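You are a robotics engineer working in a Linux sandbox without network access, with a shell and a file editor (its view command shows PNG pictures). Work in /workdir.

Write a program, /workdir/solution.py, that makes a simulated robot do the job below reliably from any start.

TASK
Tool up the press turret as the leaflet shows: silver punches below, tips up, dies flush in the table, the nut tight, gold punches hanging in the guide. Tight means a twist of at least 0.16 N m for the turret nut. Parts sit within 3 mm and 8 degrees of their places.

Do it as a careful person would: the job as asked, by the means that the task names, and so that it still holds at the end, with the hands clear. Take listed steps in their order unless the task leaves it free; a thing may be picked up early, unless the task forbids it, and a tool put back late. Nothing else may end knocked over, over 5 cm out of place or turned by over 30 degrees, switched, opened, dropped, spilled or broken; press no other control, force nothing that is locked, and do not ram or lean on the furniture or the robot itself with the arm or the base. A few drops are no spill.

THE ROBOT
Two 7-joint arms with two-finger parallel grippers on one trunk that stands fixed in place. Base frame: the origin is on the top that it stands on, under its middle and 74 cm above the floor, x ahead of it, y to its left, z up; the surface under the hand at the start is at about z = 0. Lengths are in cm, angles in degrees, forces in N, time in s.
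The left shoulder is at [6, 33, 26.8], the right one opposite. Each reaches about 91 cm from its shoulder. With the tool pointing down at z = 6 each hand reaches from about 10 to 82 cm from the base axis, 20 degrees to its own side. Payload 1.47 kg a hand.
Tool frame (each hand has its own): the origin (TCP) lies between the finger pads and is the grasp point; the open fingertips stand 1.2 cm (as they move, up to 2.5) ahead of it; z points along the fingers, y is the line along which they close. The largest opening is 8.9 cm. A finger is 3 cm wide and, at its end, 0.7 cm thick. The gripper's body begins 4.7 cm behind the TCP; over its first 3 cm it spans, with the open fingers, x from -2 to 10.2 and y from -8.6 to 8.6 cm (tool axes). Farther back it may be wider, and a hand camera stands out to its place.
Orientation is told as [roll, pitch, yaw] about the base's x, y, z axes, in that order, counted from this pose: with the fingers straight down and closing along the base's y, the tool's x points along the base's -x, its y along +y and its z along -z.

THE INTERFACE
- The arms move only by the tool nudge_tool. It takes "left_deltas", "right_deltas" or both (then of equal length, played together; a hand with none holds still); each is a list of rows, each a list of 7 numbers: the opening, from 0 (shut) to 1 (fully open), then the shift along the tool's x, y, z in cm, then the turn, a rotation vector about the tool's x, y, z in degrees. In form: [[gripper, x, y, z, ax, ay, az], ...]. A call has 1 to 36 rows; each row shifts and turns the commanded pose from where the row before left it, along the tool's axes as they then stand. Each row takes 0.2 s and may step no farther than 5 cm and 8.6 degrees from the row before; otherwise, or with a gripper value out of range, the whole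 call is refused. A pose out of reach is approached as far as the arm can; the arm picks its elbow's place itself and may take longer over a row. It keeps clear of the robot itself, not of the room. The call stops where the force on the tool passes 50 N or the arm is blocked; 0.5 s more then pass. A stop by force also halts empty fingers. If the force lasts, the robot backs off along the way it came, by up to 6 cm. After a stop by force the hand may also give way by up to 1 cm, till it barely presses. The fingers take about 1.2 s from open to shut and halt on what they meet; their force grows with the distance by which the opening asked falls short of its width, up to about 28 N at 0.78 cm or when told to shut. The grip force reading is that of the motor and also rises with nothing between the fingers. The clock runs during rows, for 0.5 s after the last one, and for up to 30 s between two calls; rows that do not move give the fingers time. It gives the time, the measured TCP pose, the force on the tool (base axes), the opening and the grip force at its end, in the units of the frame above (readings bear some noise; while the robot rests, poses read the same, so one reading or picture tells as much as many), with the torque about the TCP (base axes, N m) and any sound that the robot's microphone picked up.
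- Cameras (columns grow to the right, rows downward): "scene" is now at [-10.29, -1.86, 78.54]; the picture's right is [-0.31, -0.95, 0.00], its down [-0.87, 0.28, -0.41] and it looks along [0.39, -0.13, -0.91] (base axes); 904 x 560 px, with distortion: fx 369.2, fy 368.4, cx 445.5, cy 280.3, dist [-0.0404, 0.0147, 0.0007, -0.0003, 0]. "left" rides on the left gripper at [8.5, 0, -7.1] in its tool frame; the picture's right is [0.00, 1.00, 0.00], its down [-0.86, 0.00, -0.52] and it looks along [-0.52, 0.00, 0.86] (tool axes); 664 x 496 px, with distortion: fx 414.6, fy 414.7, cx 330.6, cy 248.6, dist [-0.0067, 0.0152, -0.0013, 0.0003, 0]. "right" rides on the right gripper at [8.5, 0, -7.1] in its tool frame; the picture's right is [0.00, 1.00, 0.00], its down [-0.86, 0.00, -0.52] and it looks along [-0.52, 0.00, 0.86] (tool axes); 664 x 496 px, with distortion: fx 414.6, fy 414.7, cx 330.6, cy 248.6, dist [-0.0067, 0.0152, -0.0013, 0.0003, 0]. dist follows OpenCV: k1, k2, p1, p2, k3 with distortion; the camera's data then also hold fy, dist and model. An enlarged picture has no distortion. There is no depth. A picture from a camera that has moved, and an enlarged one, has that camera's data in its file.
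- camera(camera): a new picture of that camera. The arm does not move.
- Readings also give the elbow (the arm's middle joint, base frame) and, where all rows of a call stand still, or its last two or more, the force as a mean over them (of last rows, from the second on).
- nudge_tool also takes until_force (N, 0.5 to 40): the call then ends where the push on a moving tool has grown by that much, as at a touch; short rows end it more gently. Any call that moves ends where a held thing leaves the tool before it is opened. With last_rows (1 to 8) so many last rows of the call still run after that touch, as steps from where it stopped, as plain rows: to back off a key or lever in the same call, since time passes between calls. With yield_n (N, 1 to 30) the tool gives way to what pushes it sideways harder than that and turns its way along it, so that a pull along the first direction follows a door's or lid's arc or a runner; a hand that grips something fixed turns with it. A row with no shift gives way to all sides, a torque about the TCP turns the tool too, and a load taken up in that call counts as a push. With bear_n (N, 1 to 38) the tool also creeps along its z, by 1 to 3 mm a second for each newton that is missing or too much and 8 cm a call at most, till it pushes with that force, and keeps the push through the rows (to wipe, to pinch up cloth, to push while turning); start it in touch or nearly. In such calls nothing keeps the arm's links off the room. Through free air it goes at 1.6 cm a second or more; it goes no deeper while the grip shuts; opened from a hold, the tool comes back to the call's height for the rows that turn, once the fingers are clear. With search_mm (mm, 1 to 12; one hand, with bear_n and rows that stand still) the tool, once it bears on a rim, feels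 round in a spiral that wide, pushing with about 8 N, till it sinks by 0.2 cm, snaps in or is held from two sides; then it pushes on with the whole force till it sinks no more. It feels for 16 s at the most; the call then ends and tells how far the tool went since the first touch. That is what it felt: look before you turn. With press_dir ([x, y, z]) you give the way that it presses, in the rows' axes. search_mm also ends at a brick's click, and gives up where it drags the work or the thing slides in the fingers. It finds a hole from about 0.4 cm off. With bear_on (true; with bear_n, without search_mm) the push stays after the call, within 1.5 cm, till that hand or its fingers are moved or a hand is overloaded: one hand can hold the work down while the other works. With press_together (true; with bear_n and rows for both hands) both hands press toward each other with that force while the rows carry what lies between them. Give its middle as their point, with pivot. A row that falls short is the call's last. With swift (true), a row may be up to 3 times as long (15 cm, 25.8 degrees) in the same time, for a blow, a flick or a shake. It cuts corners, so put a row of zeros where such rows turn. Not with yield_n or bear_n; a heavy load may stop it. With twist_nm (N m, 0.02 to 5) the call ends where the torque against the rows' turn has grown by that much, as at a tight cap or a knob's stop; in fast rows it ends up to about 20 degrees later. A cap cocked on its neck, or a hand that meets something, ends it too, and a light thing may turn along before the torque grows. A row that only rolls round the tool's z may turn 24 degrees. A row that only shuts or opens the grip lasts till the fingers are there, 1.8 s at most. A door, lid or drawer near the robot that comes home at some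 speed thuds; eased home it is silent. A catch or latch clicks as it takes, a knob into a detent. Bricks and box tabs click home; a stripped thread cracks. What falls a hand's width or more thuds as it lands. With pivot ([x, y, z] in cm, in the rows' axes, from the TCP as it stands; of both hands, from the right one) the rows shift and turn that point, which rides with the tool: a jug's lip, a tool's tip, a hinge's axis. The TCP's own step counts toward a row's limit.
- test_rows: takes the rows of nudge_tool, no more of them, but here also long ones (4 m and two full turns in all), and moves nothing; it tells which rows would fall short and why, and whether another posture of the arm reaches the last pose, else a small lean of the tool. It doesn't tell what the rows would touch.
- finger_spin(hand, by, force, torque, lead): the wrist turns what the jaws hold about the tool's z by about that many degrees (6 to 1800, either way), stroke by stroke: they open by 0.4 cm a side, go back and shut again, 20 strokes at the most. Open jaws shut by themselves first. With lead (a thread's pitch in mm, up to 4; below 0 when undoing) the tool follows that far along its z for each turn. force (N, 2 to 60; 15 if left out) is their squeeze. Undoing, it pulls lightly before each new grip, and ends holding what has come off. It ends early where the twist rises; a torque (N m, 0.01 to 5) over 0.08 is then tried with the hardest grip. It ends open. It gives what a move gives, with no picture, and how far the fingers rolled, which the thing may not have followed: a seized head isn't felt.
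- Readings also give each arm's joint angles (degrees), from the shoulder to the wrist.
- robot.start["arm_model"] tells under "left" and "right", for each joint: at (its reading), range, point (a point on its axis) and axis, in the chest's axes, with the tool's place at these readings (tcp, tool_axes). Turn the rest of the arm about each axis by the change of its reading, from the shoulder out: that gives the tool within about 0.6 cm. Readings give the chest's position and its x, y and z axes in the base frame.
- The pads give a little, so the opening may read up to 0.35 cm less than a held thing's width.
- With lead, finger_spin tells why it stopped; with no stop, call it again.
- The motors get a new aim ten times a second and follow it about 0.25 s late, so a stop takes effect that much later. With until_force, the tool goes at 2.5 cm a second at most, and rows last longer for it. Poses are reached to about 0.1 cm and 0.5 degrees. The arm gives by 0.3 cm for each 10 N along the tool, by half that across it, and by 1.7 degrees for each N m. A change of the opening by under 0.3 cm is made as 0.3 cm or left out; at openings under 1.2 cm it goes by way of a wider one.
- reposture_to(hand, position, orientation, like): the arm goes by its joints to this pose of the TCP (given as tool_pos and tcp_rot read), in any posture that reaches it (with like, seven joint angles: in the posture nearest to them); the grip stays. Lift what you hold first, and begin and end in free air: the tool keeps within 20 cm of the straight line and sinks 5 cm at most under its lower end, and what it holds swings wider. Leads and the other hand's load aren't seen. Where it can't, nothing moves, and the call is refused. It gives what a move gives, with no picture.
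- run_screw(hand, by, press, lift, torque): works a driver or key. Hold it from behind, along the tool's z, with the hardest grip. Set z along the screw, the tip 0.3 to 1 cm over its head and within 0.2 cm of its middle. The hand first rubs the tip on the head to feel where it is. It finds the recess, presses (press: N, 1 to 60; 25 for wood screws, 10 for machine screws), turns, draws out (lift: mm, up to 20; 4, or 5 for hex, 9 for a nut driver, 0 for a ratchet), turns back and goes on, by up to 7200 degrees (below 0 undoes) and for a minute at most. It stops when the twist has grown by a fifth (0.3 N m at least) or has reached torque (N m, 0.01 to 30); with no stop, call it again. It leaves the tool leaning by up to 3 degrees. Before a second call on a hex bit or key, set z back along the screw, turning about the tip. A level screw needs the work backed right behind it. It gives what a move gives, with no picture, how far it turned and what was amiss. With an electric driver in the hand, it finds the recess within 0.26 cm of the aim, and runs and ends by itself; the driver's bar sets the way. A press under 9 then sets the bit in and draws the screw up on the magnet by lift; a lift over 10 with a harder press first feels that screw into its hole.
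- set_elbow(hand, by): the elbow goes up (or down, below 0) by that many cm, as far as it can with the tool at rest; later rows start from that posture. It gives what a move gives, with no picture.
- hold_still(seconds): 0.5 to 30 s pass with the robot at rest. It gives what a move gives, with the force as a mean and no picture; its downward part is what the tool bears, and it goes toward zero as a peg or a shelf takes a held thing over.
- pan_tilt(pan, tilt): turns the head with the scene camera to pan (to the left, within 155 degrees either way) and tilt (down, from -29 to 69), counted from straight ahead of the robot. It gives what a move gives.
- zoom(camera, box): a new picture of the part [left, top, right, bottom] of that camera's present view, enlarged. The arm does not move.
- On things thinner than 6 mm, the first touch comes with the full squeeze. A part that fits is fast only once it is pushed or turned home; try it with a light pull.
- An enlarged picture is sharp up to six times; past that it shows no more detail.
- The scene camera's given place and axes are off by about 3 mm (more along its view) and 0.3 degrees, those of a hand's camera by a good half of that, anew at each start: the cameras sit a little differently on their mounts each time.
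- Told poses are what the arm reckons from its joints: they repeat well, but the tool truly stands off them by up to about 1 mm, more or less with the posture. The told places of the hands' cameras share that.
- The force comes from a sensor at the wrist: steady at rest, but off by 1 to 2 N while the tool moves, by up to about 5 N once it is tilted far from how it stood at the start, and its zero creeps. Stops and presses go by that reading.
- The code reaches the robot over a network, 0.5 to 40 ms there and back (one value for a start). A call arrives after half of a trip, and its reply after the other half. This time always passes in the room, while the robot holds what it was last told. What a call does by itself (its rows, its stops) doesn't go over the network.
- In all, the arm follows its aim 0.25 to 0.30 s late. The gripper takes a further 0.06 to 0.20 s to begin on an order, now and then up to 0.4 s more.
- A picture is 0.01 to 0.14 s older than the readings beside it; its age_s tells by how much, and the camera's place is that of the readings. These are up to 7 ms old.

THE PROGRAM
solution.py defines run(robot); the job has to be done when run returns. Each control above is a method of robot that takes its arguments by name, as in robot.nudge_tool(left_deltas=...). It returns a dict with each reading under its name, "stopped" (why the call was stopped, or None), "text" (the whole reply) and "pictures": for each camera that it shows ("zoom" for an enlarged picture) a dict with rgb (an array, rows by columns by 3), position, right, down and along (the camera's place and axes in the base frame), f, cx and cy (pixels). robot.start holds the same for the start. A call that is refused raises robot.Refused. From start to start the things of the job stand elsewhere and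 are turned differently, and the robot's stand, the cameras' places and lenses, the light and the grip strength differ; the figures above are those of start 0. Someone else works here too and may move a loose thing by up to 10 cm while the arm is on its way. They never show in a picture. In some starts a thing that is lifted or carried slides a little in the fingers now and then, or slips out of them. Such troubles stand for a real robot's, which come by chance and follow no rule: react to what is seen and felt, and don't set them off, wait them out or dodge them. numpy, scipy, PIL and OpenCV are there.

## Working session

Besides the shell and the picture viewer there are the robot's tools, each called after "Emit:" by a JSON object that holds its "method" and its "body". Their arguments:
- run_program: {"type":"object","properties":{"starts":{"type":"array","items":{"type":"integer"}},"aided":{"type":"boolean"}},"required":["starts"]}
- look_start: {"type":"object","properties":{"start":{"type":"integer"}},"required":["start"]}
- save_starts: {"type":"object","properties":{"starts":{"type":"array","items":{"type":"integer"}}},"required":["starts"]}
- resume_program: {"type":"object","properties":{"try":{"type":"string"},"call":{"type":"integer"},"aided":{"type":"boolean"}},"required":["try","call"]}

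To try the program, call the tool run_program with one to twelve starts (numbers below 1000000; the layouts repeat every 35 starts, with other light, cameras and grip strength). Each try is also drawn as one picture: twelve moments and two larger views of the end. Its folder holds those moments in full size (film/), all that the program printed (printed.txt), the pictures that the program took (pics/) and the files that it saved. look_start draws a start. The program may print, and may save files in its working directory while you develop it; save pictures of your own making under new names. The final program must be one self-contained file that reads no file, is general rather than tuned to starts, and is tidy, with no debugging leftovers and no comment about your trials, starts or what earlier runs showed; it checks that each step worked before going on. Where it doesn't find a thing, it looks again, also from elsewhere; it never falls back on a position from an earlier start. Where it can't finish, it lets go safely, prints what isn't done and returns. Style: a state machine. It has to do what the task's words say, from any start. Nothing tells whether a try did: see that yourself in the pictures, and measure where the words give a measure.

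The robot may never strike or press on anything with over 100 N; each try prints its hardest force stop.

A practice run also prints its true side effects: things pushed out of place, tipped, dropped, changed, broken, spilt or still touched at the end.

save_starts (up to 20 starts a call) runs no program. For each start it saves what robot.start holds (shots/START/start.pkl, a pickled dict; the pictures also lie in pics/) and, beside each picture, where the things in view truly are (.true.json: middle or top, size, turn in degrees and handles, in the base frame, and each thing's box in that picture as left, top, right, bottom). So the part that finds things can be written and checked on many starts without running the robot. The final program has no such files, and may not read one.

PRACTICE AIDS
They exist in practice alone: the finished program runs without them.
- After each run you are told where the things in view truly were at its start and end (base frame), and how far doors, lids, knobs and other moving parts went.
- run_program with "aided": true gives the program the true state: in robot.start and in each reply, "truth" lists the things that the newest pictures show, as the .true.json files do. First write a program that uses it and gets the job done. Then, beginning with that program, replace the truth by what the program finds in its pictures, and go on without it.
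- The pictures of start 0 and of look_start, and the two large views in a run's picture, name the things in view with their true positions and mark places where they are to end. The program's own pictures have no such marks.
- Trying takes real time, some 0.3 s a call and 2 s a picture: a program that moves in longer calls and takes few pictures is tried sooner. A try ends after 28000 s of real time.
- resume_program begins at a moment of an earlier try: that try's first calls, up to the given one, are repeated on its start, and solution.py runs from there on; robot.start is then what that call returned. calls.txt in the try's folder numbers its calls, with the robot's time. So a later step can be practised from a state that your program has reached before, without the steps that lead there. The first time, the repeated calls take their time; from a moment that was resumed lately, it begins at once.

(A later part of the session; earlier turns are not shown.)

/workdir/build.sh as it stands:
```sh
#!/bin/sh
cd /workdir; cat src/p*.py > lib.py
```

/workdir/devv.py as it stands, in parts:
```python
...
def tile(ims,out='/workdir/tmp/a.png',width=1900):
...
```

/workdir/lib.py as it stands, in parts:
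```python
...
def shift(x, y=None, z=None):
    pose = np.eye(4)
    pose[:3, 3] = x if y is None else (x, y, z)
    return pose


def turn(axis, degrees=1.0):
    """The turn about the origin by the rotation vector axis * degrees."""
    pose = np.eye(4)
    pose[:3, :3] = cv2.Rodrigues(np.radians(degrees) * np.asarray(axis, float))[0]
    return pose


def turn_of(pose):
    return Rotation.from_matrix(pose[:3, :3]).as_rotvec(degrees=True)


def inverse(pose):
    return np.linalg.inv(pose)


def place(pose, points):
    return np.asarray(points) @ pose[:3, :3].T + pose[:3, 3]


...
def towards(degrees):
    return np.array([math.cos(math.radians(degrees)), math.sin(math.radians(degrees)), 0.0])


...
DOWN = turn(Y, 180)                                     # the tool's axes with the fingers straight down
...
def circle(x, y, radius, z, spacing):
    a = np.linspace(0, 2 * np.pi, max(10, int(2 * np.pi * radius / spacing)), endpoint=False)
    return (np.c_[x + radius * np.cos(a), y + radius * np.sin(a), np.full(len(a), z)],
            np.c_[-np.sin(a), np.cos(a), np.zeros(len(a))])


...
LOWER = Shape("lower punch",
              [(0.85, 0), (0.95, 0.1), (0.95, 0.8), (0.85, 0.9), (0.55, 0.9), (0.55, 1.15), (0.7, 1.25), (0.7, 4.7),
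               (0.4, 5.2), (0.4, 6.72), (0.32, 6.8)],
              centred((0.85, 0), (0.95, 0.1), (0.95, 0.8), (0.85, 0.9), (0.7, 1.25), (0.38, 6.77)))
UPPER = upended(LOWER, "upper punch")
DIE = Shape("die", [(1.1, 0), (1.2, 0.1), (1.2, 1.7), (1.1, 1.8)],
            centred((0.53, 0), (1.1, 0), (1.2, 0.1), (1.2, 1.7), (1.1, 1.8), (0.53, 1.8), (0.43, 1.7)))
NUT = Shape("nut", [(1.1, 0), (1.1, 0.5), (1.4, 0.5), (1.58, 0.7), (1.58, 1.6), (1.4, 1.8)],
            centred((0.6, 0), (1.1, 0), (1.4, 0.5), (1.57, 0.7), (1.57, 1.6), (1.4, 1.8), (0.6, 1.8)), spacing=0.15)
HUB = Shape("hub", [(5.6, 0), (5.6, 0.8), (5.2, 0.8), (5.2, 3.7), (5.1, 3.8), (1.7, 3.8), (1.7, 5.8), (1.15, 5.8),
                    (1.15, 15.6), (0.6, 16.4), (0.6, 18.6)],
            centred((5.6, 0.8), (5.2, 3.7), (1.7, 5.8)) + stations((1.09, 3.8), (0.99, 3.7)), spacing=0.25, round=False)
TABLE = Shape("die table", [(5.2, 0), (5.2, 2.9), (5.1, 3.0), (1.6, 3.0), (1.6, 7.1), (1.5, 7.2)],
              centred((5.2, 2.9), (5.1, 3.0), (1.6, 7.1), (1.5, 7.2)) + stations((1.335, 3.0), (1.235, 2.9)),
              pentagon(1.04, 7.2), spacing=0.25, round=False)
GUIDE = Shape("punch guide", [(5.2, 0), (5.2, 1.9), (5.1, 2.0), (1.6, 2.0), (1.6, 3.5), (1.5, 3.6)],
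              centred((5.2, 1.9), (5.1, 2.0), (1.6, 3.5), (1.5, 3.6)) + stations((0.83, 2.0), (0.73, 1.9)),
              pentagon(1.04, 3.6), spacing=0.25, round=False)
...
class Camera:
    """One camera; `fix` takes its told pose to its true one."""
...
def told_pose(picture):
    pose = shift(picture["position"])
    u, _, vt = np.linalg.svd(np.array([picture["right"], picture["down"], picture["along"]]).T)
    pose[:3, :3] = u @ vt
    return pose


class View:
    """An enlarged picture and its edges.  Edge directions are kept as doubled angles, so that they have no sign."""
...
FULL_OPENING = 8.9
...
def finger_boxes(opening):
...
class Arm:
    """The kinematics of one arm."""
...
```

View /workdir/tmp/a.png

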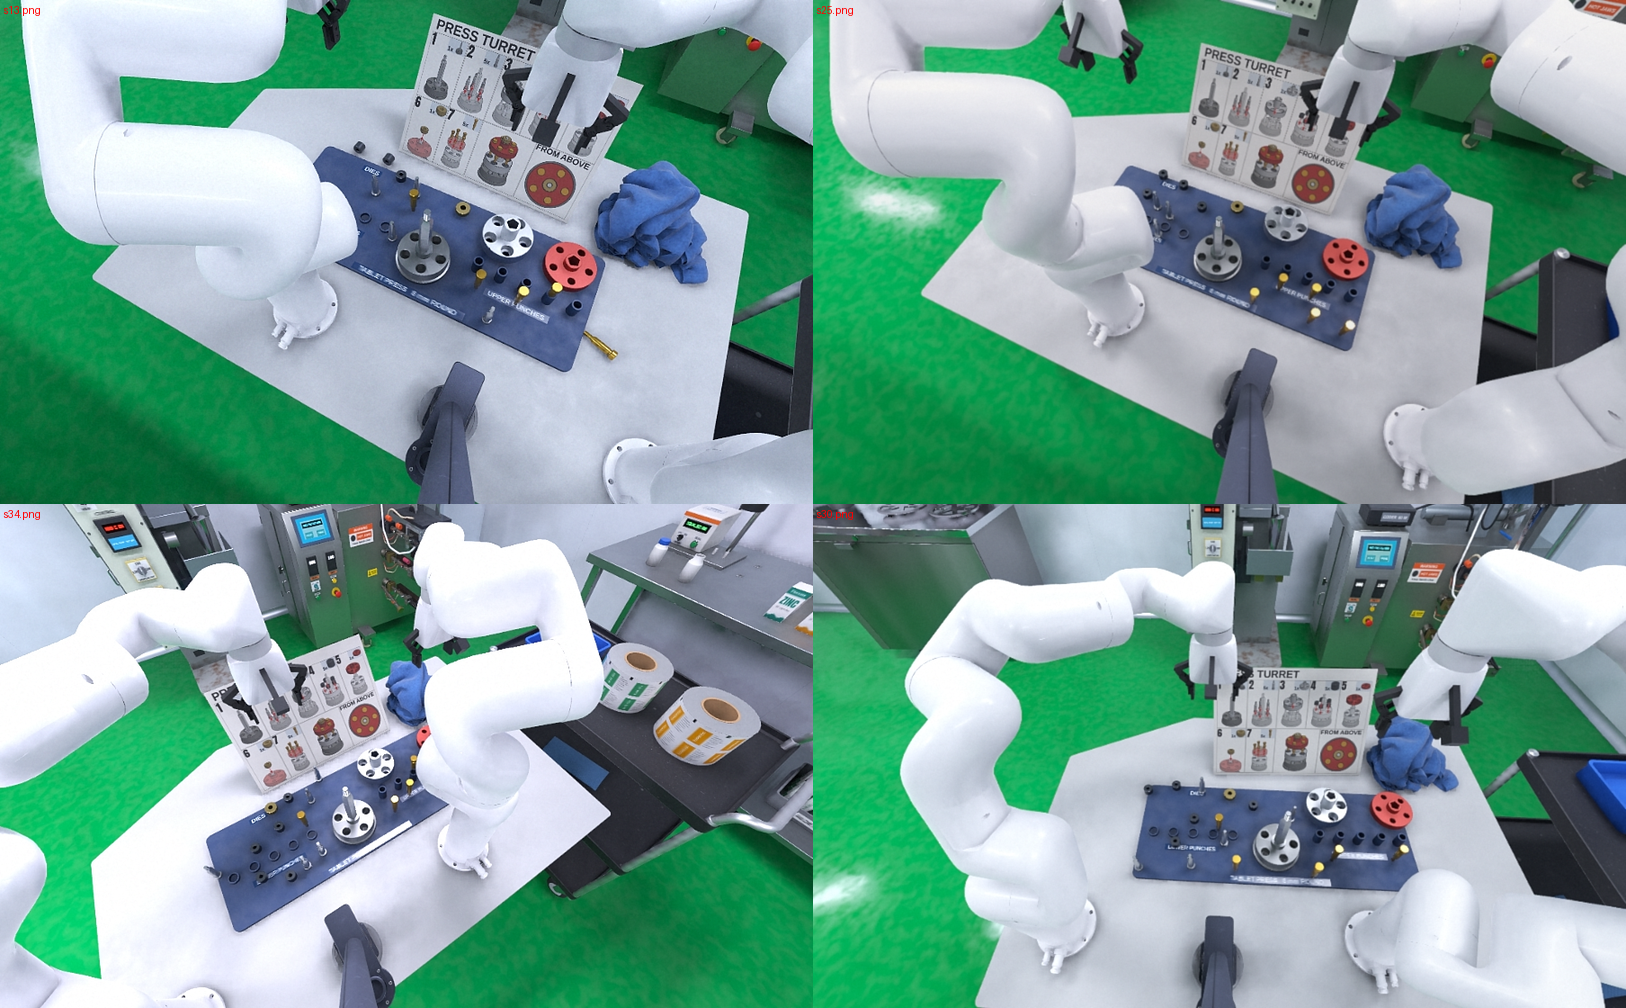

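```bash
cd /workdir; cat > src/p5_hand.py <<'E'
# ---------------------------------------------------------------------------------------------------------------------
# Moving a hand and taking pictures
# ---------------------------------------------------------------------------------------------------------------------

class Setback(Exception):
    """A step did not work out."""


def enlarged(robot, camera, box, boxes=()):
    box = np.clip(np.ravel(box), 0, np.tile(camera.size, 2))
    return View(camera, robot.zoom(camera=camera.name, box=[float(edge) for edge in box])["pictures"]["zoom"], boxes)


def box_around(camera, pose, points, most=6.0):
    """The box round these points in the picture of a camera at this pose, for an enlargement of `most` at the most."""
    local = place(inverse(pose), points)
    uv = np.clip(camera.f * local[:, :2] / np.maximum(local[:, 2:], 1.0) + camera.centre, 0, camera.size)
    half = np.maximum(np.ptp(uv, axis=0) / 2, camera.size / 2 / most)
    middle = np.clip((uv.min(axis=0) + uv.max(axis=0)) / 2, half, camera.size - half)
    return [middle - half, middle + half]


def surroundings(shape, pose, margin, top=None):
    """Points that enclose the shape, or its part below `top`, with a margin."""
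    return place(pose, np.vstack([circle(0, 0, shape.radius + margin, z, 1.0)[0]
                                  for z in (-margin, (shape.length if top is None else top) + margin)]))


class Hand:
    """One arm with its gripper and camera.  Every move is reckoned from the measured pose."""

    def __init__(self, robot, side):
        start = robot.start
        chest = shift(start["chest position"])
        chest[:3, :3] = Rotation.from_matrix(np.array(start["chest axes"]).T).as_matrix()
        self.robot, self.side, self.sign = robot, side, 1 if side == "left" else -1
        self.arm = Arm(start["arm_model"][side], chest)
        self.camera = Camera(side, start["pictures"][side])
        self.note(start)
        self.mount = inverse(self.pose) @ told_pose(start["pictures"][side])
        self.opening = FULL_OPENING

    def note(self, reply):
        def read(name):
            return np.array(reply[f"{self.side}_{name}"], float)
        self.pose = shift(read("tool_pos"))
        self.pose[:3, :3] = Rotation.from_euler("xyz", read("tcp_rot"), degrees=True).as_matrix() @ DOWN[:3, :3]
        self.joints, self.force, self.torque = read("joint angles"), read("contact_force"), read("ft_torque")
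        self.width, self.stopped = float(read("width")), reply["stopped"]
        return reply

    def rows(self, poses, pace, start=None):
        """Rows through the poses, of at most `pace` cm each."""
        rows, here = [], self.pose if start is None else start
        for pose in poses:
            step, spin = pose[:3, 3] - here[:3, 3], turn_of(inverse(here) @ pose)
            count = max(1, math.ceil(np.linalg.norm(step) / pace), math.ceil(np.linalg.norm(spin) / 8.4))
            for _ in range(count):
                rows.append([self.opening / FULL_OPENING, *(here[:3, :3].T @ step / count), *(spin / count)])
                here = shift(step / count) @ here @ turn(spin / count)
        return [[float(number) for number in row] for row in rows]

    def still(self, count):
        return [[self.opening / FULL_OPENING] + [0.0] * 6] * count

    def play(self, rows, **options):
        for first in range(0, len(rows), 36):
            reply = self.note(self.robot.nudge_tool(**{f"{self.side}_deltas": rows[first:first + 36]}, **options))
            if self.stopped:
                break
        return reply

    def move(self, *poses, pace=4.5, rest=1):
        """Goes through the poses in free air."""
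        self.play(self.rows(poses, pace) + self.still(rest))
        error = inverse(poses[-1]) @ self.pose
        if self.stopped or np.linalg.norm(error[:3, 3]) > 1.0 or np.linalg.norm(turn_of(error)) > 3:
            raise Setback(f"the {self.side} hand did not get through: {self.stopped or 'it fell short'}")

    def feel(self, pose, force, pace=0.3):
        """Goes towards the pose until the push has grown by the force; tells whether it touched something."""
        self.play(self.rows([pose], pace), until_force=force)
        return bool(self.stopped)

    def grip(self, opening):
        self.opening = float(np.clip(opening, 0, FULL_OPENING))
        self.play(self.still(1))

    def look(self, points, most=6.0):
        """An enlarged picture of the points."""
        return self.picture(box_around(self.camera, self.pose @ self.mount, points, most))

    def picture(self, box):
        return enlarged(self.robot, self.camera, box, [(self.pose, *box) for box in finger_boxes(self.width)[:6]])


E
./build.sh; cat > solution.py <<'E'
import sys,os; sys.path.insert(0,'/workdir')
from lib import *
import pickle
def ori(p,yaw,tilt=0): return shift(p)@turn(Z,yaw)@DOWN@turn(Y,tilt)
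def swing(h,p,y0,y1,t0,t1):
    a=h.pose[:3,3]; n=int(max(abs(y1-y0)/8,np.linalg.norm(np.array(p)-a)/4.4,abs(t1-t0)/8,1))+1
    h.move(*[ori(a+(np.array(p)-a)*k/n,y0+(y1-y0)*k/n,t0+(t1-t0)*k/n) for k in range(1,n+1)],rest=2); h.y=y1;h.t=t1
def go(h,p,y,t=0): swing(h,p,h.y,y,h.t,t)
def run(robot):
    H={s:Hand(robot,s) for s in ('left','right')}; L,R=H['left'],H['right']; D={}
    for h in H.values(): h.y=h.t=0
    def keep(k,v): D.setdefault(k,[]).append(dict(cam=v.camera.name,rgb=v.rgb,position=v.told[:3,3],right=v.told[:3,0],down=v.told[:3,1],along=v.told[:3,2],f=v.f,cx=v.centre[0],cy=v.centre[1],tool=H[v.camera.name].pose if v.camera.name in H else None,w=H[v.camera.name].width if v.camera.name in H else None))
    def see(h,k,sh,p,top=None): keep(k,h.look(surroundings(sh,shift(p),.5,top)))
    hub=[25.5,-13,.8]
    go(R,[25,-58,40],-100)
    for z,ys in ((25,(10,130,250)),(40,(250,130,10))):
        for y in ys: go(L,[25.5,-13,z],y); see(L,'hub',HUB,hub,5)
    for y in (10,130,250):
        go(L,np.array([25.5,-13,26])-14*towards(y),y,-10); see(L,'hub2',HUB,hub,5)
    for y in (200,100,20):
        go(L,np.array([39.3,-22.8,23])-3*towards(y),y,0); see(L,'table',TABLE,[39.3,-22.8,.8])
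    go(L,[30,-3,30],20)
    for y in (20,100):
        go(L,np.array([41,1.1,13])-3*towards(y),y,-10); see(L,'lower',LOWER,[41,1.1,.8]); see(L,'die',DIE,[41.7,-4.9,.8]); see(L,'die2',DIE,[38.3,5.6,.8])
    go(L,[36,5,14],200,0); see(L,'lower2',LOWER,[25.8,2.7,.8]);see(L,'die2',DIE,[38.3,5.6,.8])
    go(L,[36,5,28],20,0)
    for p,y,t in (([42,-12.8,14],0,0),([40,-8,14],-20,0),([43,-6,15],-30,10)):
        go(L,p,y,t); keep('nut',L.look(surroundings(NUT,shift(45.1,-12.8,.6),.6)))
    go(L,[35,0,31],90,0)
    for yy in (17,-3):
        go(L,[27,yy,31.5],180,31)
        for b in itertools.product((0,332),(0,248)): keep('survey',L.picture([b[0],b[1],b[0]+332,b[1]+248]))
    go(L,[25,58,40],150,0)
    for z,ys in ((25,(-40,-160,-280)),(40,(-280,-160,-40))):
        for y in ys:
            if R.pose[1,3]<-30: go(R,[25.5,-13,38],y)
            go(R,[25.5,-13,z],y); see(R,'hub',HUB,hub,5)
    for y in (-40,-130,-220):
        go(R,np.array([37.1,-38.9,20])-1*towards(y),y,0); see(R,'guide',GUIDE,[37.1,-38.9,.8])
    for y in (-220,-130,-40):
        go(R,np.array([28.9,-25.4,15])-2*towards(y)+[0,-2,0],y,0); see(R,'upper',UPPER,[28.9,-25.4,.8]); see(R,'upper2',UPPER,[27.3,-30.2,.8])
    go(R,[30,-30,33],-100,0)
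    for yy in (-23,-43):
        go(R,[27,yy,31.5],-180,31)
        for b in itertools.product((0,332),(0,248)): keep('survey',R.picture([b[0],b[1],b[0]+332,b[1]+248]))
    go(R,[25,-58,40],-150,0)
    r=robot.pan_tilt(pan=0,tilt=60); cam=Camera('scene',robot.start['pictures']['scene'])
    keep('scene',enlarged(robot,cam,[0,0,904,560]))
    for b in itertools.product((150,375),(130,270)): keep('scene',enlarged(robot,cam,[b[0]+100,b[1],b[0]+100+226*1.2,b[1]+140*1.2]))
    pickle.dump(D,open('D.pkl','wb'))
E
```

```text
(no output)
```

Emit:
{"method": "run_program", "body": {"starts": [0]}}

```text
start 0: the program crashed; ended at 5 s after 2 calls; force stops 0; side effects: none; picture: runs/009_start0/film.png
truly, at the start (base frame, cm): die table middle [39.3, -22.8, 4.4], turned 17.0 degrees; punch guide middle [37.1, -38.9, 2.6], turned 101.0 degrees; lower punch middle [33.9, -7.7, 4.2], turned -122.0 degrees; turret die middle [22.1, 7.2, 1.7], turned -91.0 degrees; lower punch middle [25.8, 2.7, 4.2], turned 146.0 degrees; turret die middle [41.7, -4.9, 1.7], turned -114.0 degrees; upper punch middle [27.3, -30.2, 4.2], turned -99.0 degrees; lower punch middle [41.0, 1.1, 4.2], turned 87.0 degrees; turret die middle [38.3, 5.6, 1.7], turned -100.0 degrees; upper punch middle [25.3, -24.0, 4.2], turned 151.0 degrees; lower punch middle [24.8, 13.5, 4.2], turned 149.0 degrees; turret die middle [35.0, 9.9, 1.7], turned 101.0 degrees; upper punch middle [28.9, -25.4, 4.2], turned 79.0 degrees; lower punch middle [8.3, 21.3, 3.4], turned -80.0 degrees; turret die middle [44.0, 14.7, 1.3], turned -81.0 degrees; turret nut middle [45.1, -12.8, 1.5], turned -98.0 degrees
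truly, at the end (base frame, cm): die table middle [39.3, -22.8, 4.4], turned 17.0 degrees; punch guide middle [37.1, -38.9, 2.6], turned 101.0 degrees; lower punch middle [33.9, -7.7, 4.2], turned -122.0 degrees; turret die middle [22.1, 7.2, 1.7], turned -91.0 degrees; upper punch middle [22.3, -34.2, 4.2], turned 126.0 degrees; lower punch middle [25.8, 2.7, 4.2], turned 146.0 degrees; turret die middle [41.7, -4.9, 1.7], turned -114.0 degrees; upper punch middle [27.3, -30.2, 4.2], turned -99.0 degrees; lower punch middle [41.0, 1.1, 4.2], turned 87.0 degrees; turret die middle [38.3, 5.6, 1.7], turned -100.0 degrees; upper punch middle [25.3, -24.0, 4.2], turned 151.0 degrees; lower punch middle [24.8, 13.5, 4.2], turned 149.0 degrees; turret die middle [35.0, 9.9, 1.7], turned 101.0 degrees; upper punch middle [28.9, -25.4, 4.2], turned 79.0 degrees; lower punch middle [8.3, 21.3, 3.4], turned -80.0 degrees; turret die middle [44.0, 14.7, 1.3], turned -81.0 degrees
Traceback (most recent call last):
  File "solution.py", line 17, in run
    for y in ys: go(L,[25.5,-13,z],y); see(L,'hub',HUB,hub,5)
                 ~~^^^^^^^^^^^^^^^^^^
  File "solution.py", line 8, in go
    def go(h,p,y,t=0): swing(h,p,h.y,y,h.t,t)
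                       ~~~~~^^^^^^^^^^^^^^^^^
  File "solution.py", line 7, in swing
    h.move(*[ori(a+(np.array(p)-a)*k/n,y0+(y1-y0)*k/n,t0+(t1-t0)*k/n) for k in range(1,n+1)],rest=2); h.y=y1;h.t=t1
    ~~~~~~^^^^^^^^^^^^^^^^^^^^^^^^^^^^^^^^^^^^^^^^^^^^^^^^^^^^^^^^^^^^^^^^^^^^^^^^^^^^^^^^^^^^^^^^^^
  File "/workdir/lib.py", line 605, in move
    raise Setback(f"the {self.side} hand did not get through: {self.stopped or 'it fell short'}")
lib.Setback: the left hand did not get through: it fell short
```

```bash
cd /workdir; ls; wc -l src/*.py; cat build.sh
```

```text
__pycache__
build.sh
dev.py
devv.py
lib.py
lst.py
mont.py
pics
rect.py
runs
shots
solution.py
src
start0
t1.py
t2.py
tmp
   14 src/p0_head.py
   74 src/p1_geom.py
  111 src/p2_shapes.py
  216 src/p3_vision.py
  112 src/p4_arm.py
   96 src/p5_hand.py
  623 total
#!/bin/sh
cd /workdir; cat src/p*.py > lib.py
```

```bash
cd /workdir; cat src/p0_head.py src/p1_geom.py src/p2_shapes.py
```

```text
"""Tool up the press turret as its leaflet shows.

Lengths are in cm and angles in degrees; a pose is a 4 x 4 matrix.  A part's frame has its origin in the middle of
the face that it stands on in the finished turret, and its z axis up.
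"""
import functools
import itertools
import math
from dataclasses import dataclass, field

import cv2
import numpy as np
from scipy.spatial.transform import Rotation

# ---------------------------------------------------------------------------------------------------------------------
# Poses
# ---------------------------------------------------------------------------------------------------------------------

X, Y, Z = np.eye(3)


def unit(v):
    return v / max(np.linalg.norm(v), 1e-12)


def shift(x, y=None, z=None):
    pose = np.eye(4)
    pose[:3, 3] = x if y is None else (x, y, z)
    return pose


def turn(axis, degrees=1.0):
    """The turn about the origin by the rotation vector axis * degrees."""
    pose = np.eye(4)
    pose[:3, :3] = cv2.Rodrigues(np.radians(degrees) * np.asarray(axis, float))[0]
    return pose


def turn_of(pose):
    return Rotation.from_matrix(pose[:3, :3]).as_rotvec(degrees=True)


def inverse(pose):
    return np.linalg.inv(pose)


def place(pose, points):
    return np.asarray(points) @ pose[:3, :3].T + pose[:3, 3]


def placed(pose, origin):
    """The pose with the same axes and another origin."""
    return shift(np.asarray(origin) - pose[:3, 3]) @ pose


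def heading(direction):
    return math.degrees(math.atan2(direction[1], direction[0]))


def towards(degrees):
    return np.array([math.cos(math.radians(degrees)), math.sin(math.radians(degrees)), 0.0])


def wrap(degrees, period=360.0):
    return (degrees + period / 2) % period - period / 2


def angle_between(a, b):
    return math.degrees(math.atan2(np.linalg.norm(np.cross(a, b)), np.dot(a, b)))


def lean(pose):
    return angle_between(pose[:3, 2], Z)


def aligned(pose, axis):
    """The pose turned about its origin, by the shortest way, till its z lies along the axis."""
    swing = turn(unit(np.cross(pose[:3, 2], axis)), angle_between(pose[:3, 2], axis))
    return placed(swing @ pose, pose[:3, 3])


def flat_distance(a, b):
    return float(np.hypot(a[0] - b[0], a[1] - b[1]))


DOWN = turn(Y, 180)                                     # the tool's axes with the fingers straight down


# ---------------------------------------------------------------------------------------------------------------------
# The parts, as turned solids whose edges can be drawn into a picture
# ---------------------------------------------------------------------------------------------------------------------

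STATIONS = 5
PITCH_RADIUS = 3.75
STATION_XY = [PITCH_RADIUS * towards(k * 360 / STATIONS)[:2] for k in range(STATIONS)]


def circle(x, y, radius, z, spacing):
    a = np.linspace(0, 2 * np.pi, max(10, int(2 * np.pi * radius / spacing)), endpoint=False)
    return (np.c_[x + radius * np.cos(a), y + radius * np.sin(a), np.full(len(a), z)],
            np.c_[-np.sin(a), np.cos(a), np.zeros(len(a))])


def line(start, end, spacing):
    step = np.subtract(end, start)
    count = max(1, round(np.linalg.norm(step) / spacing))
    return start + np.outer((np.arange(count) + 0.5) / count, step), np.tile(unit(step), (count, 1))


def pentagon(apothem, z):
    corners = [apothem / math.cos(math.pi / 5) * towards(36 + 72 * k) + z * Z for k in range(6)]
    return list(zip(corners, corners[1:]))


@dataclass(eq=False)
class Shape:
    """A solid given by its outline [(radius, height)], with sharp rims [(x, y, radius, height)] and straight edges."""
    name: str
    outline: list
    rims: list = field(default_factory=list)
    lines: list = field(default_factory=list)
    spacing: float = 0.12                               # between the points that stand for its edges
    round: bool = True                                  # it looks the same however it is turned about its axis
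    hides: bool = True                                  # it hides its own far edges

    def __post_init__(self):
        self.radii, self.heights = np.array(self.outline, float).T
        self.heights = self.heights + 1e-5 * np.arange(len(self.heights))
        self.length, self.radius = self.heights[-1], self.radii.max()
        self.cache = {}

    def lowest(self, pose):
        """The height of the solid's lowest point."""
        along = pose[2, 2]
        return pose[2, 3] + np.min(self.heights * along - self.radii * math.sqrt(max(0.0, 1 - along * along)))

    def edges(self, eye, spacing):
        """Points and tangents of the edges that are seen from the eye, all in the solid's frame."""
        if spacing not in self.cache:
            curves = [circle(*rim, spacing) for rim in self.rims] + [line(*ends, spacing) for ends in self.lines]
            self.cache[spacing] = [np.vstack(part) for part in zip(*curves)]
        points, tangents = ([part] for part in self.cache[spacing])
        if not self.hides:
            return points[0], tangents[0]
        distance, bearing = math.hypot(eye[0], eye[1]), math.atan2(eye[1], eye[0])
        for (r0, z0), (r1, z1) in zip(self.outline, self.outline[1:]):
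            if z1 - z0 < 0.25 or not self.round and max(r0, r1) < 1.5 and r0 != r1:
                continue
            cosine = (r0 + (r1 - r0) / (z1 - z0) * (eye[2] - z0)) / max(distance, 1e-6)
            if abs(cosine) < 0.9:
                for a in (bearing - math.acos(cosine), bearing + math.acos(cosine)):
                    out = np.array([math.cos(a), math.sin(a), 0.0])
                    flank = line(r0 * out + z0 * Z, r1 * out + z1 * Z, spacing * 0.5)
                    points.append(flank[0])
                    tangents.append(flank[1])
        points, tangents = np.vstack(points), np.vstack(tangents)
        sight = eye - points
        sight /= np.linalg.norm(sight, axis=1, keepdims=True)
        ray = points[:, None] + sight[:, None] * np.geomspace(0.2, 1.3 * self.length + self.radius, 20)[:, None]
        wall = np.interp(ray[..., 2], self.heights, self.radii, left=0, right=0)
        inside = (np.hypot(ray[..., 0], ray[..., 1]) < wall - 0.02) & (np.abs(ray[..., 2] - points[:, None, 2]) > 0.11)
        seen = ~inside.any(axis=1) & (np.abs(np.sum(sight * tangents, axis=1)) < 0.93)
        return points[seen], tangents[seen]


def centred(*rims):
    return [(0, 0, radius, z) for radius, z in rims]


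def stations(*rims):
    return [(x, y, radius, z) for x, y in STATION_XY for radius, z in rims]


def upended(shape, name):
    top = shape.outline[-1][1]
    return Shape(name, [(r, top - z) for r, z in reversed(shape.outline)],
                 [(x, y, r, top - z) for x, y, r, z in shape.rims])


LOWER = Shape("lower punch",
              [(0.85, 0), (0.95, 0.1), (0.95, 0.8), (0.85, 0.9), (0.55, 0.9), (0.55, 1.15), (0.7, 1.25), (0.7, 4.7),
               (0.4, 5.2), (0.4, 6.72), (0.32, 6.8)],
              centred((0.85, 0), (0.95, 0.1), (0.95, 0.8), (0.85, 0.9), (0.7, 1.25), (0.38, 6.77)))
UPPER = upended(LOWER, "upper punch")
DIE = Shape("die", [(1.1, 0), (1.2, 0.1), (1.2, 1.7), (1.1, 1.8)],
            centred((0.53, 0), (1.1, 0), (1.2, 0.1), (1.2, 1.7), (1.1, 1.8), (0.53, 1.8), (0.43, 1.7)))
NUT = Shape("nut", [(1.1, 0), (1.1, 0.5), (1.4, 0.5), (1.58, 0.7), (1.58, 1.6), (1.4, 1.8)],
            centred((0.6, 0), (1.1, 0), (1.4, 0.5), (1.57, 0.7), (1.57, 1.6), (1.4, 1.8), (0.6, 1.8)), spacing=0.15)
HUB = Shape("hub", [(5.6, 0), (5.6, 0.8), (5.2, 0.8), (5.2, 3.7), (5.1, 3.8), (1.7, 3.8), (1.7, 5.8), (1.15, 5.8),
                    (1.15, 15.6), (0.6, 16.4), (0.6, 18.6)],
            centred((5.6, 0.8), (5.2, 3.7), (1.7, 5.8)) + stations((1.09, 3.8), (0.99, 3.7)), spacing=0.25, round=False)
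TABLE = Shape("die table", [(5.2, 0), (5.2, 2.9), (5.1, 3.0), (1.6, 3.0), (1.6, 7.1), (1.5, 7.2)],
              centred((5.2, 2.9), (5.1, 3.0), (1.6, 7.1), (1.5, 7.2)) + stations((1.335, 3.0), (1.235, 2.9)),
              pentagon(1.04, 7.2), spacing=0.25, round=False)
GUIDE = Shape("punch guide", [(5.2, 0), (5.2, 1.9), (5.1, 2.0), (1.6, 2.0), (1.6, 3.5), (1.5, 3.6)],
              centred((5.2, 1.9), (5.1, 2.0), (1.6, 3.5), (1.5, 3.6)) + stations((0.83, 2.0), (0.73, 1.9)),
              pentagon(1.04, 3.6), spacing=0.25, round=False)
```

```bash
cd /workdir; cat src/p3_vision.py
```

```text
# ---------------------------------------------------------------------------------------------------------------------
# Pictures, and the fitting of shapes to their edges
# ---------------------------------------------------------------------------------------------------------------------

def sample(image, uv, interpolation=cv2.INTER_LINEAR):
    """The image's values at an array of pixels (rows by columns by 2); zero outside it."""
    return cv2.remap(image, np.ascontiguousarray(uv, np.float32), None, interpolation)


class Camera:
    """One camera; `fix` takes its told pose to its true one."""

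    def __init__(self, name, picture):
        self.name = name
        self.size = np.array(picture["rgb"].shape[1::-1])
        self.f, self.centre = picture["f"], np.array([picture["cx"], picture["cy"]])
        self.fix = np.eye(4)


def told_pose(picture):
    pose = shift(picture["position"])
    u, _, vt = np.linalg.svd(np.array([picture["right"], picture["down"], picture["along"]]).T)
    pose[:3, :3] = u @ vt
    return pose


class View:
    """An enlarged picture and its edges.  Edge directions are kept as doubled angles, so that they have no sign."""

    def __init__(self, camera, picture, boxes=()):
        self.camera, self.rgb, self.told = camera, picture["rgb"], told_pose(picture)
        self.f, self.centre = picture["f"], np.array([picture["cx"], picture["cy"]])
        self.size = np.array(self.rgb.shape[1::-1])
        smooth = cv2.GaussianBlur(np.sqrt(self.rgb.astype(np.float32) + 12) * 24, (0, 0), 1.1)
        gx, gy = (cv2.Sobel(smooth, cv2.CV_32F, dx, 1 - dx, scale=0.125) for dx in (1, 0))
        doubled = cv2.GaussianBlur(np.dstack([(gx * gx - gy * gy).mean(axis=2), 2 * (gx * gy).mean(axis=2)]), (0, 0), 0.9)
        self.steepness = np.sqrt(np.hypot(doubled[..., 0], doubled[..., 1])) + 1e-6
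        self.direction = doubled / self.steepness[..., None] ** 2
        self.faint = max(0.7, 2.5 * float(np.percentile(self.steepness[::4, ::4], 35)))
        self.depth = self._depth_of(boxes)
        self.fields = {}

    @property
    def pose(self):
        return self.told @ self.camera.fix

    def _depth_of(self, boxes):
        """A coarse depth picture of the boxes [(pose, low corner, high corner)] that stand in the camera's way."""
        u, v = np.meshgrid(np.arange(0, self.size[0], 4), np.arange(0, self.size[1], 4))
        rays = np.dstack([(u - self.centre[0]) / self.f, (v - self.centre[1]) / self.f, np.ones(u.shape)])
        depth = np.full(u.shape, 1e3, np.float32)
        for pose, low, high in boxes:
            eye = inverse(pose) @ self.pose
            slopes = rays @ eye[:3, :3].T + 1e-9
            a, b = (low - eye[:3, 3]) / slopes, (high - eye[:3, 3]) / slopes
            near, far = np.minimum(a, b).max(axis=2), np.maximum(a, b).min(axis=2)
            depth = np.where((near < far) & (near > 0), np.minimum(depth, near), depth).astype(np.float32)
        return depth

    def pixels(self, points):
        local = place(inverse(self.pose), points)
        depth = np.maximum(local[..., 2], 0.1)
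        return self.f * local[..., :2] / depth[..., None] + self.centre, depth

    def shows(self, uv, depth):
        inside = np.all((uv > 4) & (uv < self.size - 5), axis=-1)
        cell = np.clip(uv / 4 + 0.5, 0, np.array(self.depth.shape[::-1]) - 1).astype(int)
        return inside & (depth < self.depth[cell[..., 1], cell[..., 0]] + 0.1)

    def on_level(self, uv, z):
        """Where the rays through these pixels meet the level z."""
        rays = np.c_[(np.atleast_2d(uv) - self.centre) / self.f, np.ones(len(np.atleast_2d(uv)))] @ self.pose[:3, :3].T
        return self.pose[:3, 3] + rays * ((z - self.pose[2, 3]) / np.minimum(rays[:, 2:], -1e-3))

    def strength(self, steepness):
        return steepness ** 4 / (steepness ** 4 + self.faint ** 4)

    def field(self, blur):
        """The thinned edges, spread by about `blur` pixels: a sharp edge reads 1 on its line."""
        step = max(0, round(2 * math.log2(blur)))
        if step not in self.fields:
            if "thin" not in self.fields:
                half = 0.5 * np.arctan2(self.direction[..., 1], self.direction[..., 0])
                across = np.dstack([np.cos(half), np.sin(half)])
                grid = np.dstack(np.meshgrid(np.arange(self.size[0]), np.arange(self.size[1])))
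                crest = (self.steepness >= sample(self.steepness, grid + across)) & (
                    self.steepness > sample(self.steepness, grid - across))
                self.fields["thin"] = (self.direction * (crest * self.strength(self.steepness))[..., None]).astype(np.float16)
            sigma = 2 ** (step / 2)
            spread = cv2.GaussianBlur(self.fields["thin"].astype(np.float32), (0, 0), sigma) * np.float32(2.5 * sigma)
            self.fields[step] = spread / np.maximum(1, np.hypot(spread[..., :1], spread[..., 1:]))
        return self.fields[step]

    def drawn(self, shape, pose, spacing):
        """The shape's edges as seen from here: points (base frame), their pixels, depths and normals in the picture."""
        points, tangents = shape.edges(place(inverse(pose), self.pose[:3, 3]), spacing)
        points = place(pose, points)
        uv, depth = self.pixels(points)
        along = self.pixels(points + 0.01 * tangents @ pose[:3, :3].T)[0] - uv
        normals = along[:, ::-1] * (1, -1) / (np.linalg.norm(along, axis=1, keepdims=True) + 1e-12)
        return points, uv, depth, normals

    def nearest_edges(self, uv, normals, reach):
        """For each pixel, the offset along its normal of the likeliest edge within reach, and how sure that is."""
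        count = int(min(24, math.ceil(2.5 * reach + 1)))
        step = (2.5 * reach + 1) / count
        offsets = step * np.arange(-count, count + 1)
        probes = uv[:, None] + normals[:, None] * offsets[:, None]
        steep = sample(self.steepness, probes)
        parallel = np.einsum("nkc,nc->nk", sample(self.direction, probes), doubled_angle(normals))
        before, here, after = steep[:, :-2], steep[:, 1:-1], steep[:, 2:]
        sure = ((here >= before) & (here > after)) * self.strength(here) * np.clip((parallel[:, 1:-1] - 0.5) / 0.35, 0, 1)
        crest = offsets[1:-1] + step * np.clip(0.5 * (before - after) / np.minimum(before - 2 * here + after, -1e-6), -1, 1)
        sure = sure * np.exp(-0.5 * (crest / reach) ** 2)
        best = np.arange(len(uv)), sure.argmax(axis=1)
        return crest[best], sure[best]


def doubled_angle(normals):
    return np.c_[normals[:, 0] ** 2 - normals[:, 1] ** 2, 2 * normals[:, 0] * normals[:, 1]]


def sweep(shape, pose, offsets, views, blur):
    """How well the shape, moved from the pose by each of the offsets, lies on the edges of the views (0 to 1).

    Views from one place count as one.  The poorest places are left out, as something may stand in their way.
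    """
    places = {}
    for view in views:
        uv, depth = view.pixels(place(pose, shape.length / 2 * Z) + offsets)
        margin = 0.6 * max(shape.length, 2 * shape.radius) * view.f / depth[:, None]
        near = np.flatnonzero(np.all((uv > -margin) & (uv < view.size + margin), axis=1) & (depth > 3))
        if not len(near):
            continue
        points, _, _, normals = view.drawn(shape, pose, max(shape.spacing, min(0.6, 3 * blur)))
        if not len(points):
            continue
        to_camera = inverse(view.pose)
        local = place(to_camera, points).astype(np.float32) + (offsets[near] @ to_camera[:3, :3].T).astype(np.float32)[:, None]
        uv = local[..., :2] * (np.float32(view.f) / np.maximum(local[..., 2:], 0.1)) + view.centre.astype(np.float32)
        shown = view.shows(uv, local[..., 2])
        votes = np.einsum("mnc,nc->mn", sample(view.field(blur * view.f / np.median(depth[near])), uv), doubled_angle(normals))
        total = places.setdefault(tuple(np.round(view.told[:3, 3] / 2)), np.zeros((2, len(offsets))))
        total[:, near] += np.array([(votes * shown).sum(axis=1), shown.sum(axis=1)]) / len(points)
    if not places:
        return np.zeros(len(offsets))
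    votes, shares = np.array(list(places.values())).transpose(1, 0, 2)
    scores = -np.sort(-np.where(shares > 0.5, votes / np.maximum(shares, 0.8), -1), axis=0)
    counts = (shares > 0.5).sum(axis=0)
    kept = np.arange(len(scores))[:, None] < np.where(counts > 2, counts - 1, counts)
    return (scores * kept).sum(axis=0) / (kept.sum(axis=0) + 0.25)


@dataclass
class Fit:
    pose: np.ndarray
    score: float                                        # the share of the shape's edges that were found
    doubt: np.ndarray                                   # the standard errors of its origin's place and of its turn


def fit(shape, pose, views, slack, reaches=(0.12, 0.08, 0.05, 0.03, 0.02, 0.02), prior=None, cameras=()):
    """Moves the shape onto the edges of the views, looking for them ever nearer by.

    `slack` tells how far it may be off the prior pose along and about the prior's axes.  The mounts of the given
    cameras are corrected along with it.
    """
    prior = pose if prior is None else prior
    slack = np.array(slack, float)
    if shape.round:
        slack[5] = 0.01
    spread = np.concatenate([slack] + [[0.2] * 3 + [0.2] * 3] * len(cameras))
    score, information = 0.0, np.diag(spread ** -2.0)
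    for reach in reaches:
        errors = [inverse(prior) @ pose] + [camera.fix for camera in cameras]
        information = np.diag(spread ** -2.0)
        pull = -np.concatenate([np.r_[error[:3, 3], turn_of(error)] for error in errors]) / spread ** 2
        found = drawn = 0.0
        for view in views:
            points, uv, depth, normals = view.drawn(shape, pose, shape.spacing)
            shown = view.shows(uv, depth)
            if shown.sum() < 6:
                continue
            points, uv, depth, normals = points[shown], uv[shown], depth[shown], normals[shown]
            pixel = depth / view.f
            offsets, sure = view.nearest_edges(uv, normals, max(1.0, reach / np.median(pixel)))
            found, drawn = found + sure.sum(), drawn + len(sure)
            across = np.c_[normals, -np.sum(normals * (uv - view.centre), axis=1) / view.f] @ view.pose[:3, :3].T
            rows = np.zeros((len(points), len(spread)))
            movers = [(0, placed(prior, pose[:3, 3]), 1.0)]
            if view.camera in cameras:
                movers.append((6 + 6 * cameras.index(view.camera), view.pose, -1.0))
            for column, frame, sign in movers:
                rows[:, column:column + 3] = sign * across @ frame[:3, :3]
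                rows[:, column + 3:column + 6] = sign * np.radians(np.cross(points - frame[:3, 3], across)) @ frame[:3, :3]
            weights = sure / (0.03 ** 2 + (1.5 * pixel) ** 2)
            information += rows.T @ (rows * weights[:, None])
            pull += rows.T @ (weights * offsets * pixel)
        step = np.linalg.solve(information, pull)
        axes = prior[:3, :3]
        pose = placed(turn(axes @ step[3:6]) @ pose, pose[:3, 3] + axes @ step[:3])
        for k, camera in enumerate(cameras, 1):
            camera.fix = camera.fix @ shift(step[6 * k:6 * k + 3]) @ turn(step[6 * k + 3:6 * k + 6])
        score = found / max(drawn, 20.0)
    return Fit(pose, score, np.sqrt(np.diag(np.linalg.inv(information)))[:6])


def grid(half_x, half_y, step, half_z=0.0):
    axes = [np.arange(-round(half / step), round(half / step) + 1) * step for half in (half_x, half_y, half_z)]
    return np.stack(np.meshgrid(*axes, indexing="ij"), axis=-1).reshape(-1, 3)


def snap(shape, pose, views, offsets, blur):
    """The pose, moved by that one of the offsets which suits the views best."""
    return shift(offsets[sweep(shape, pose, offsets, views, blur).argmax()]) @ pose
```

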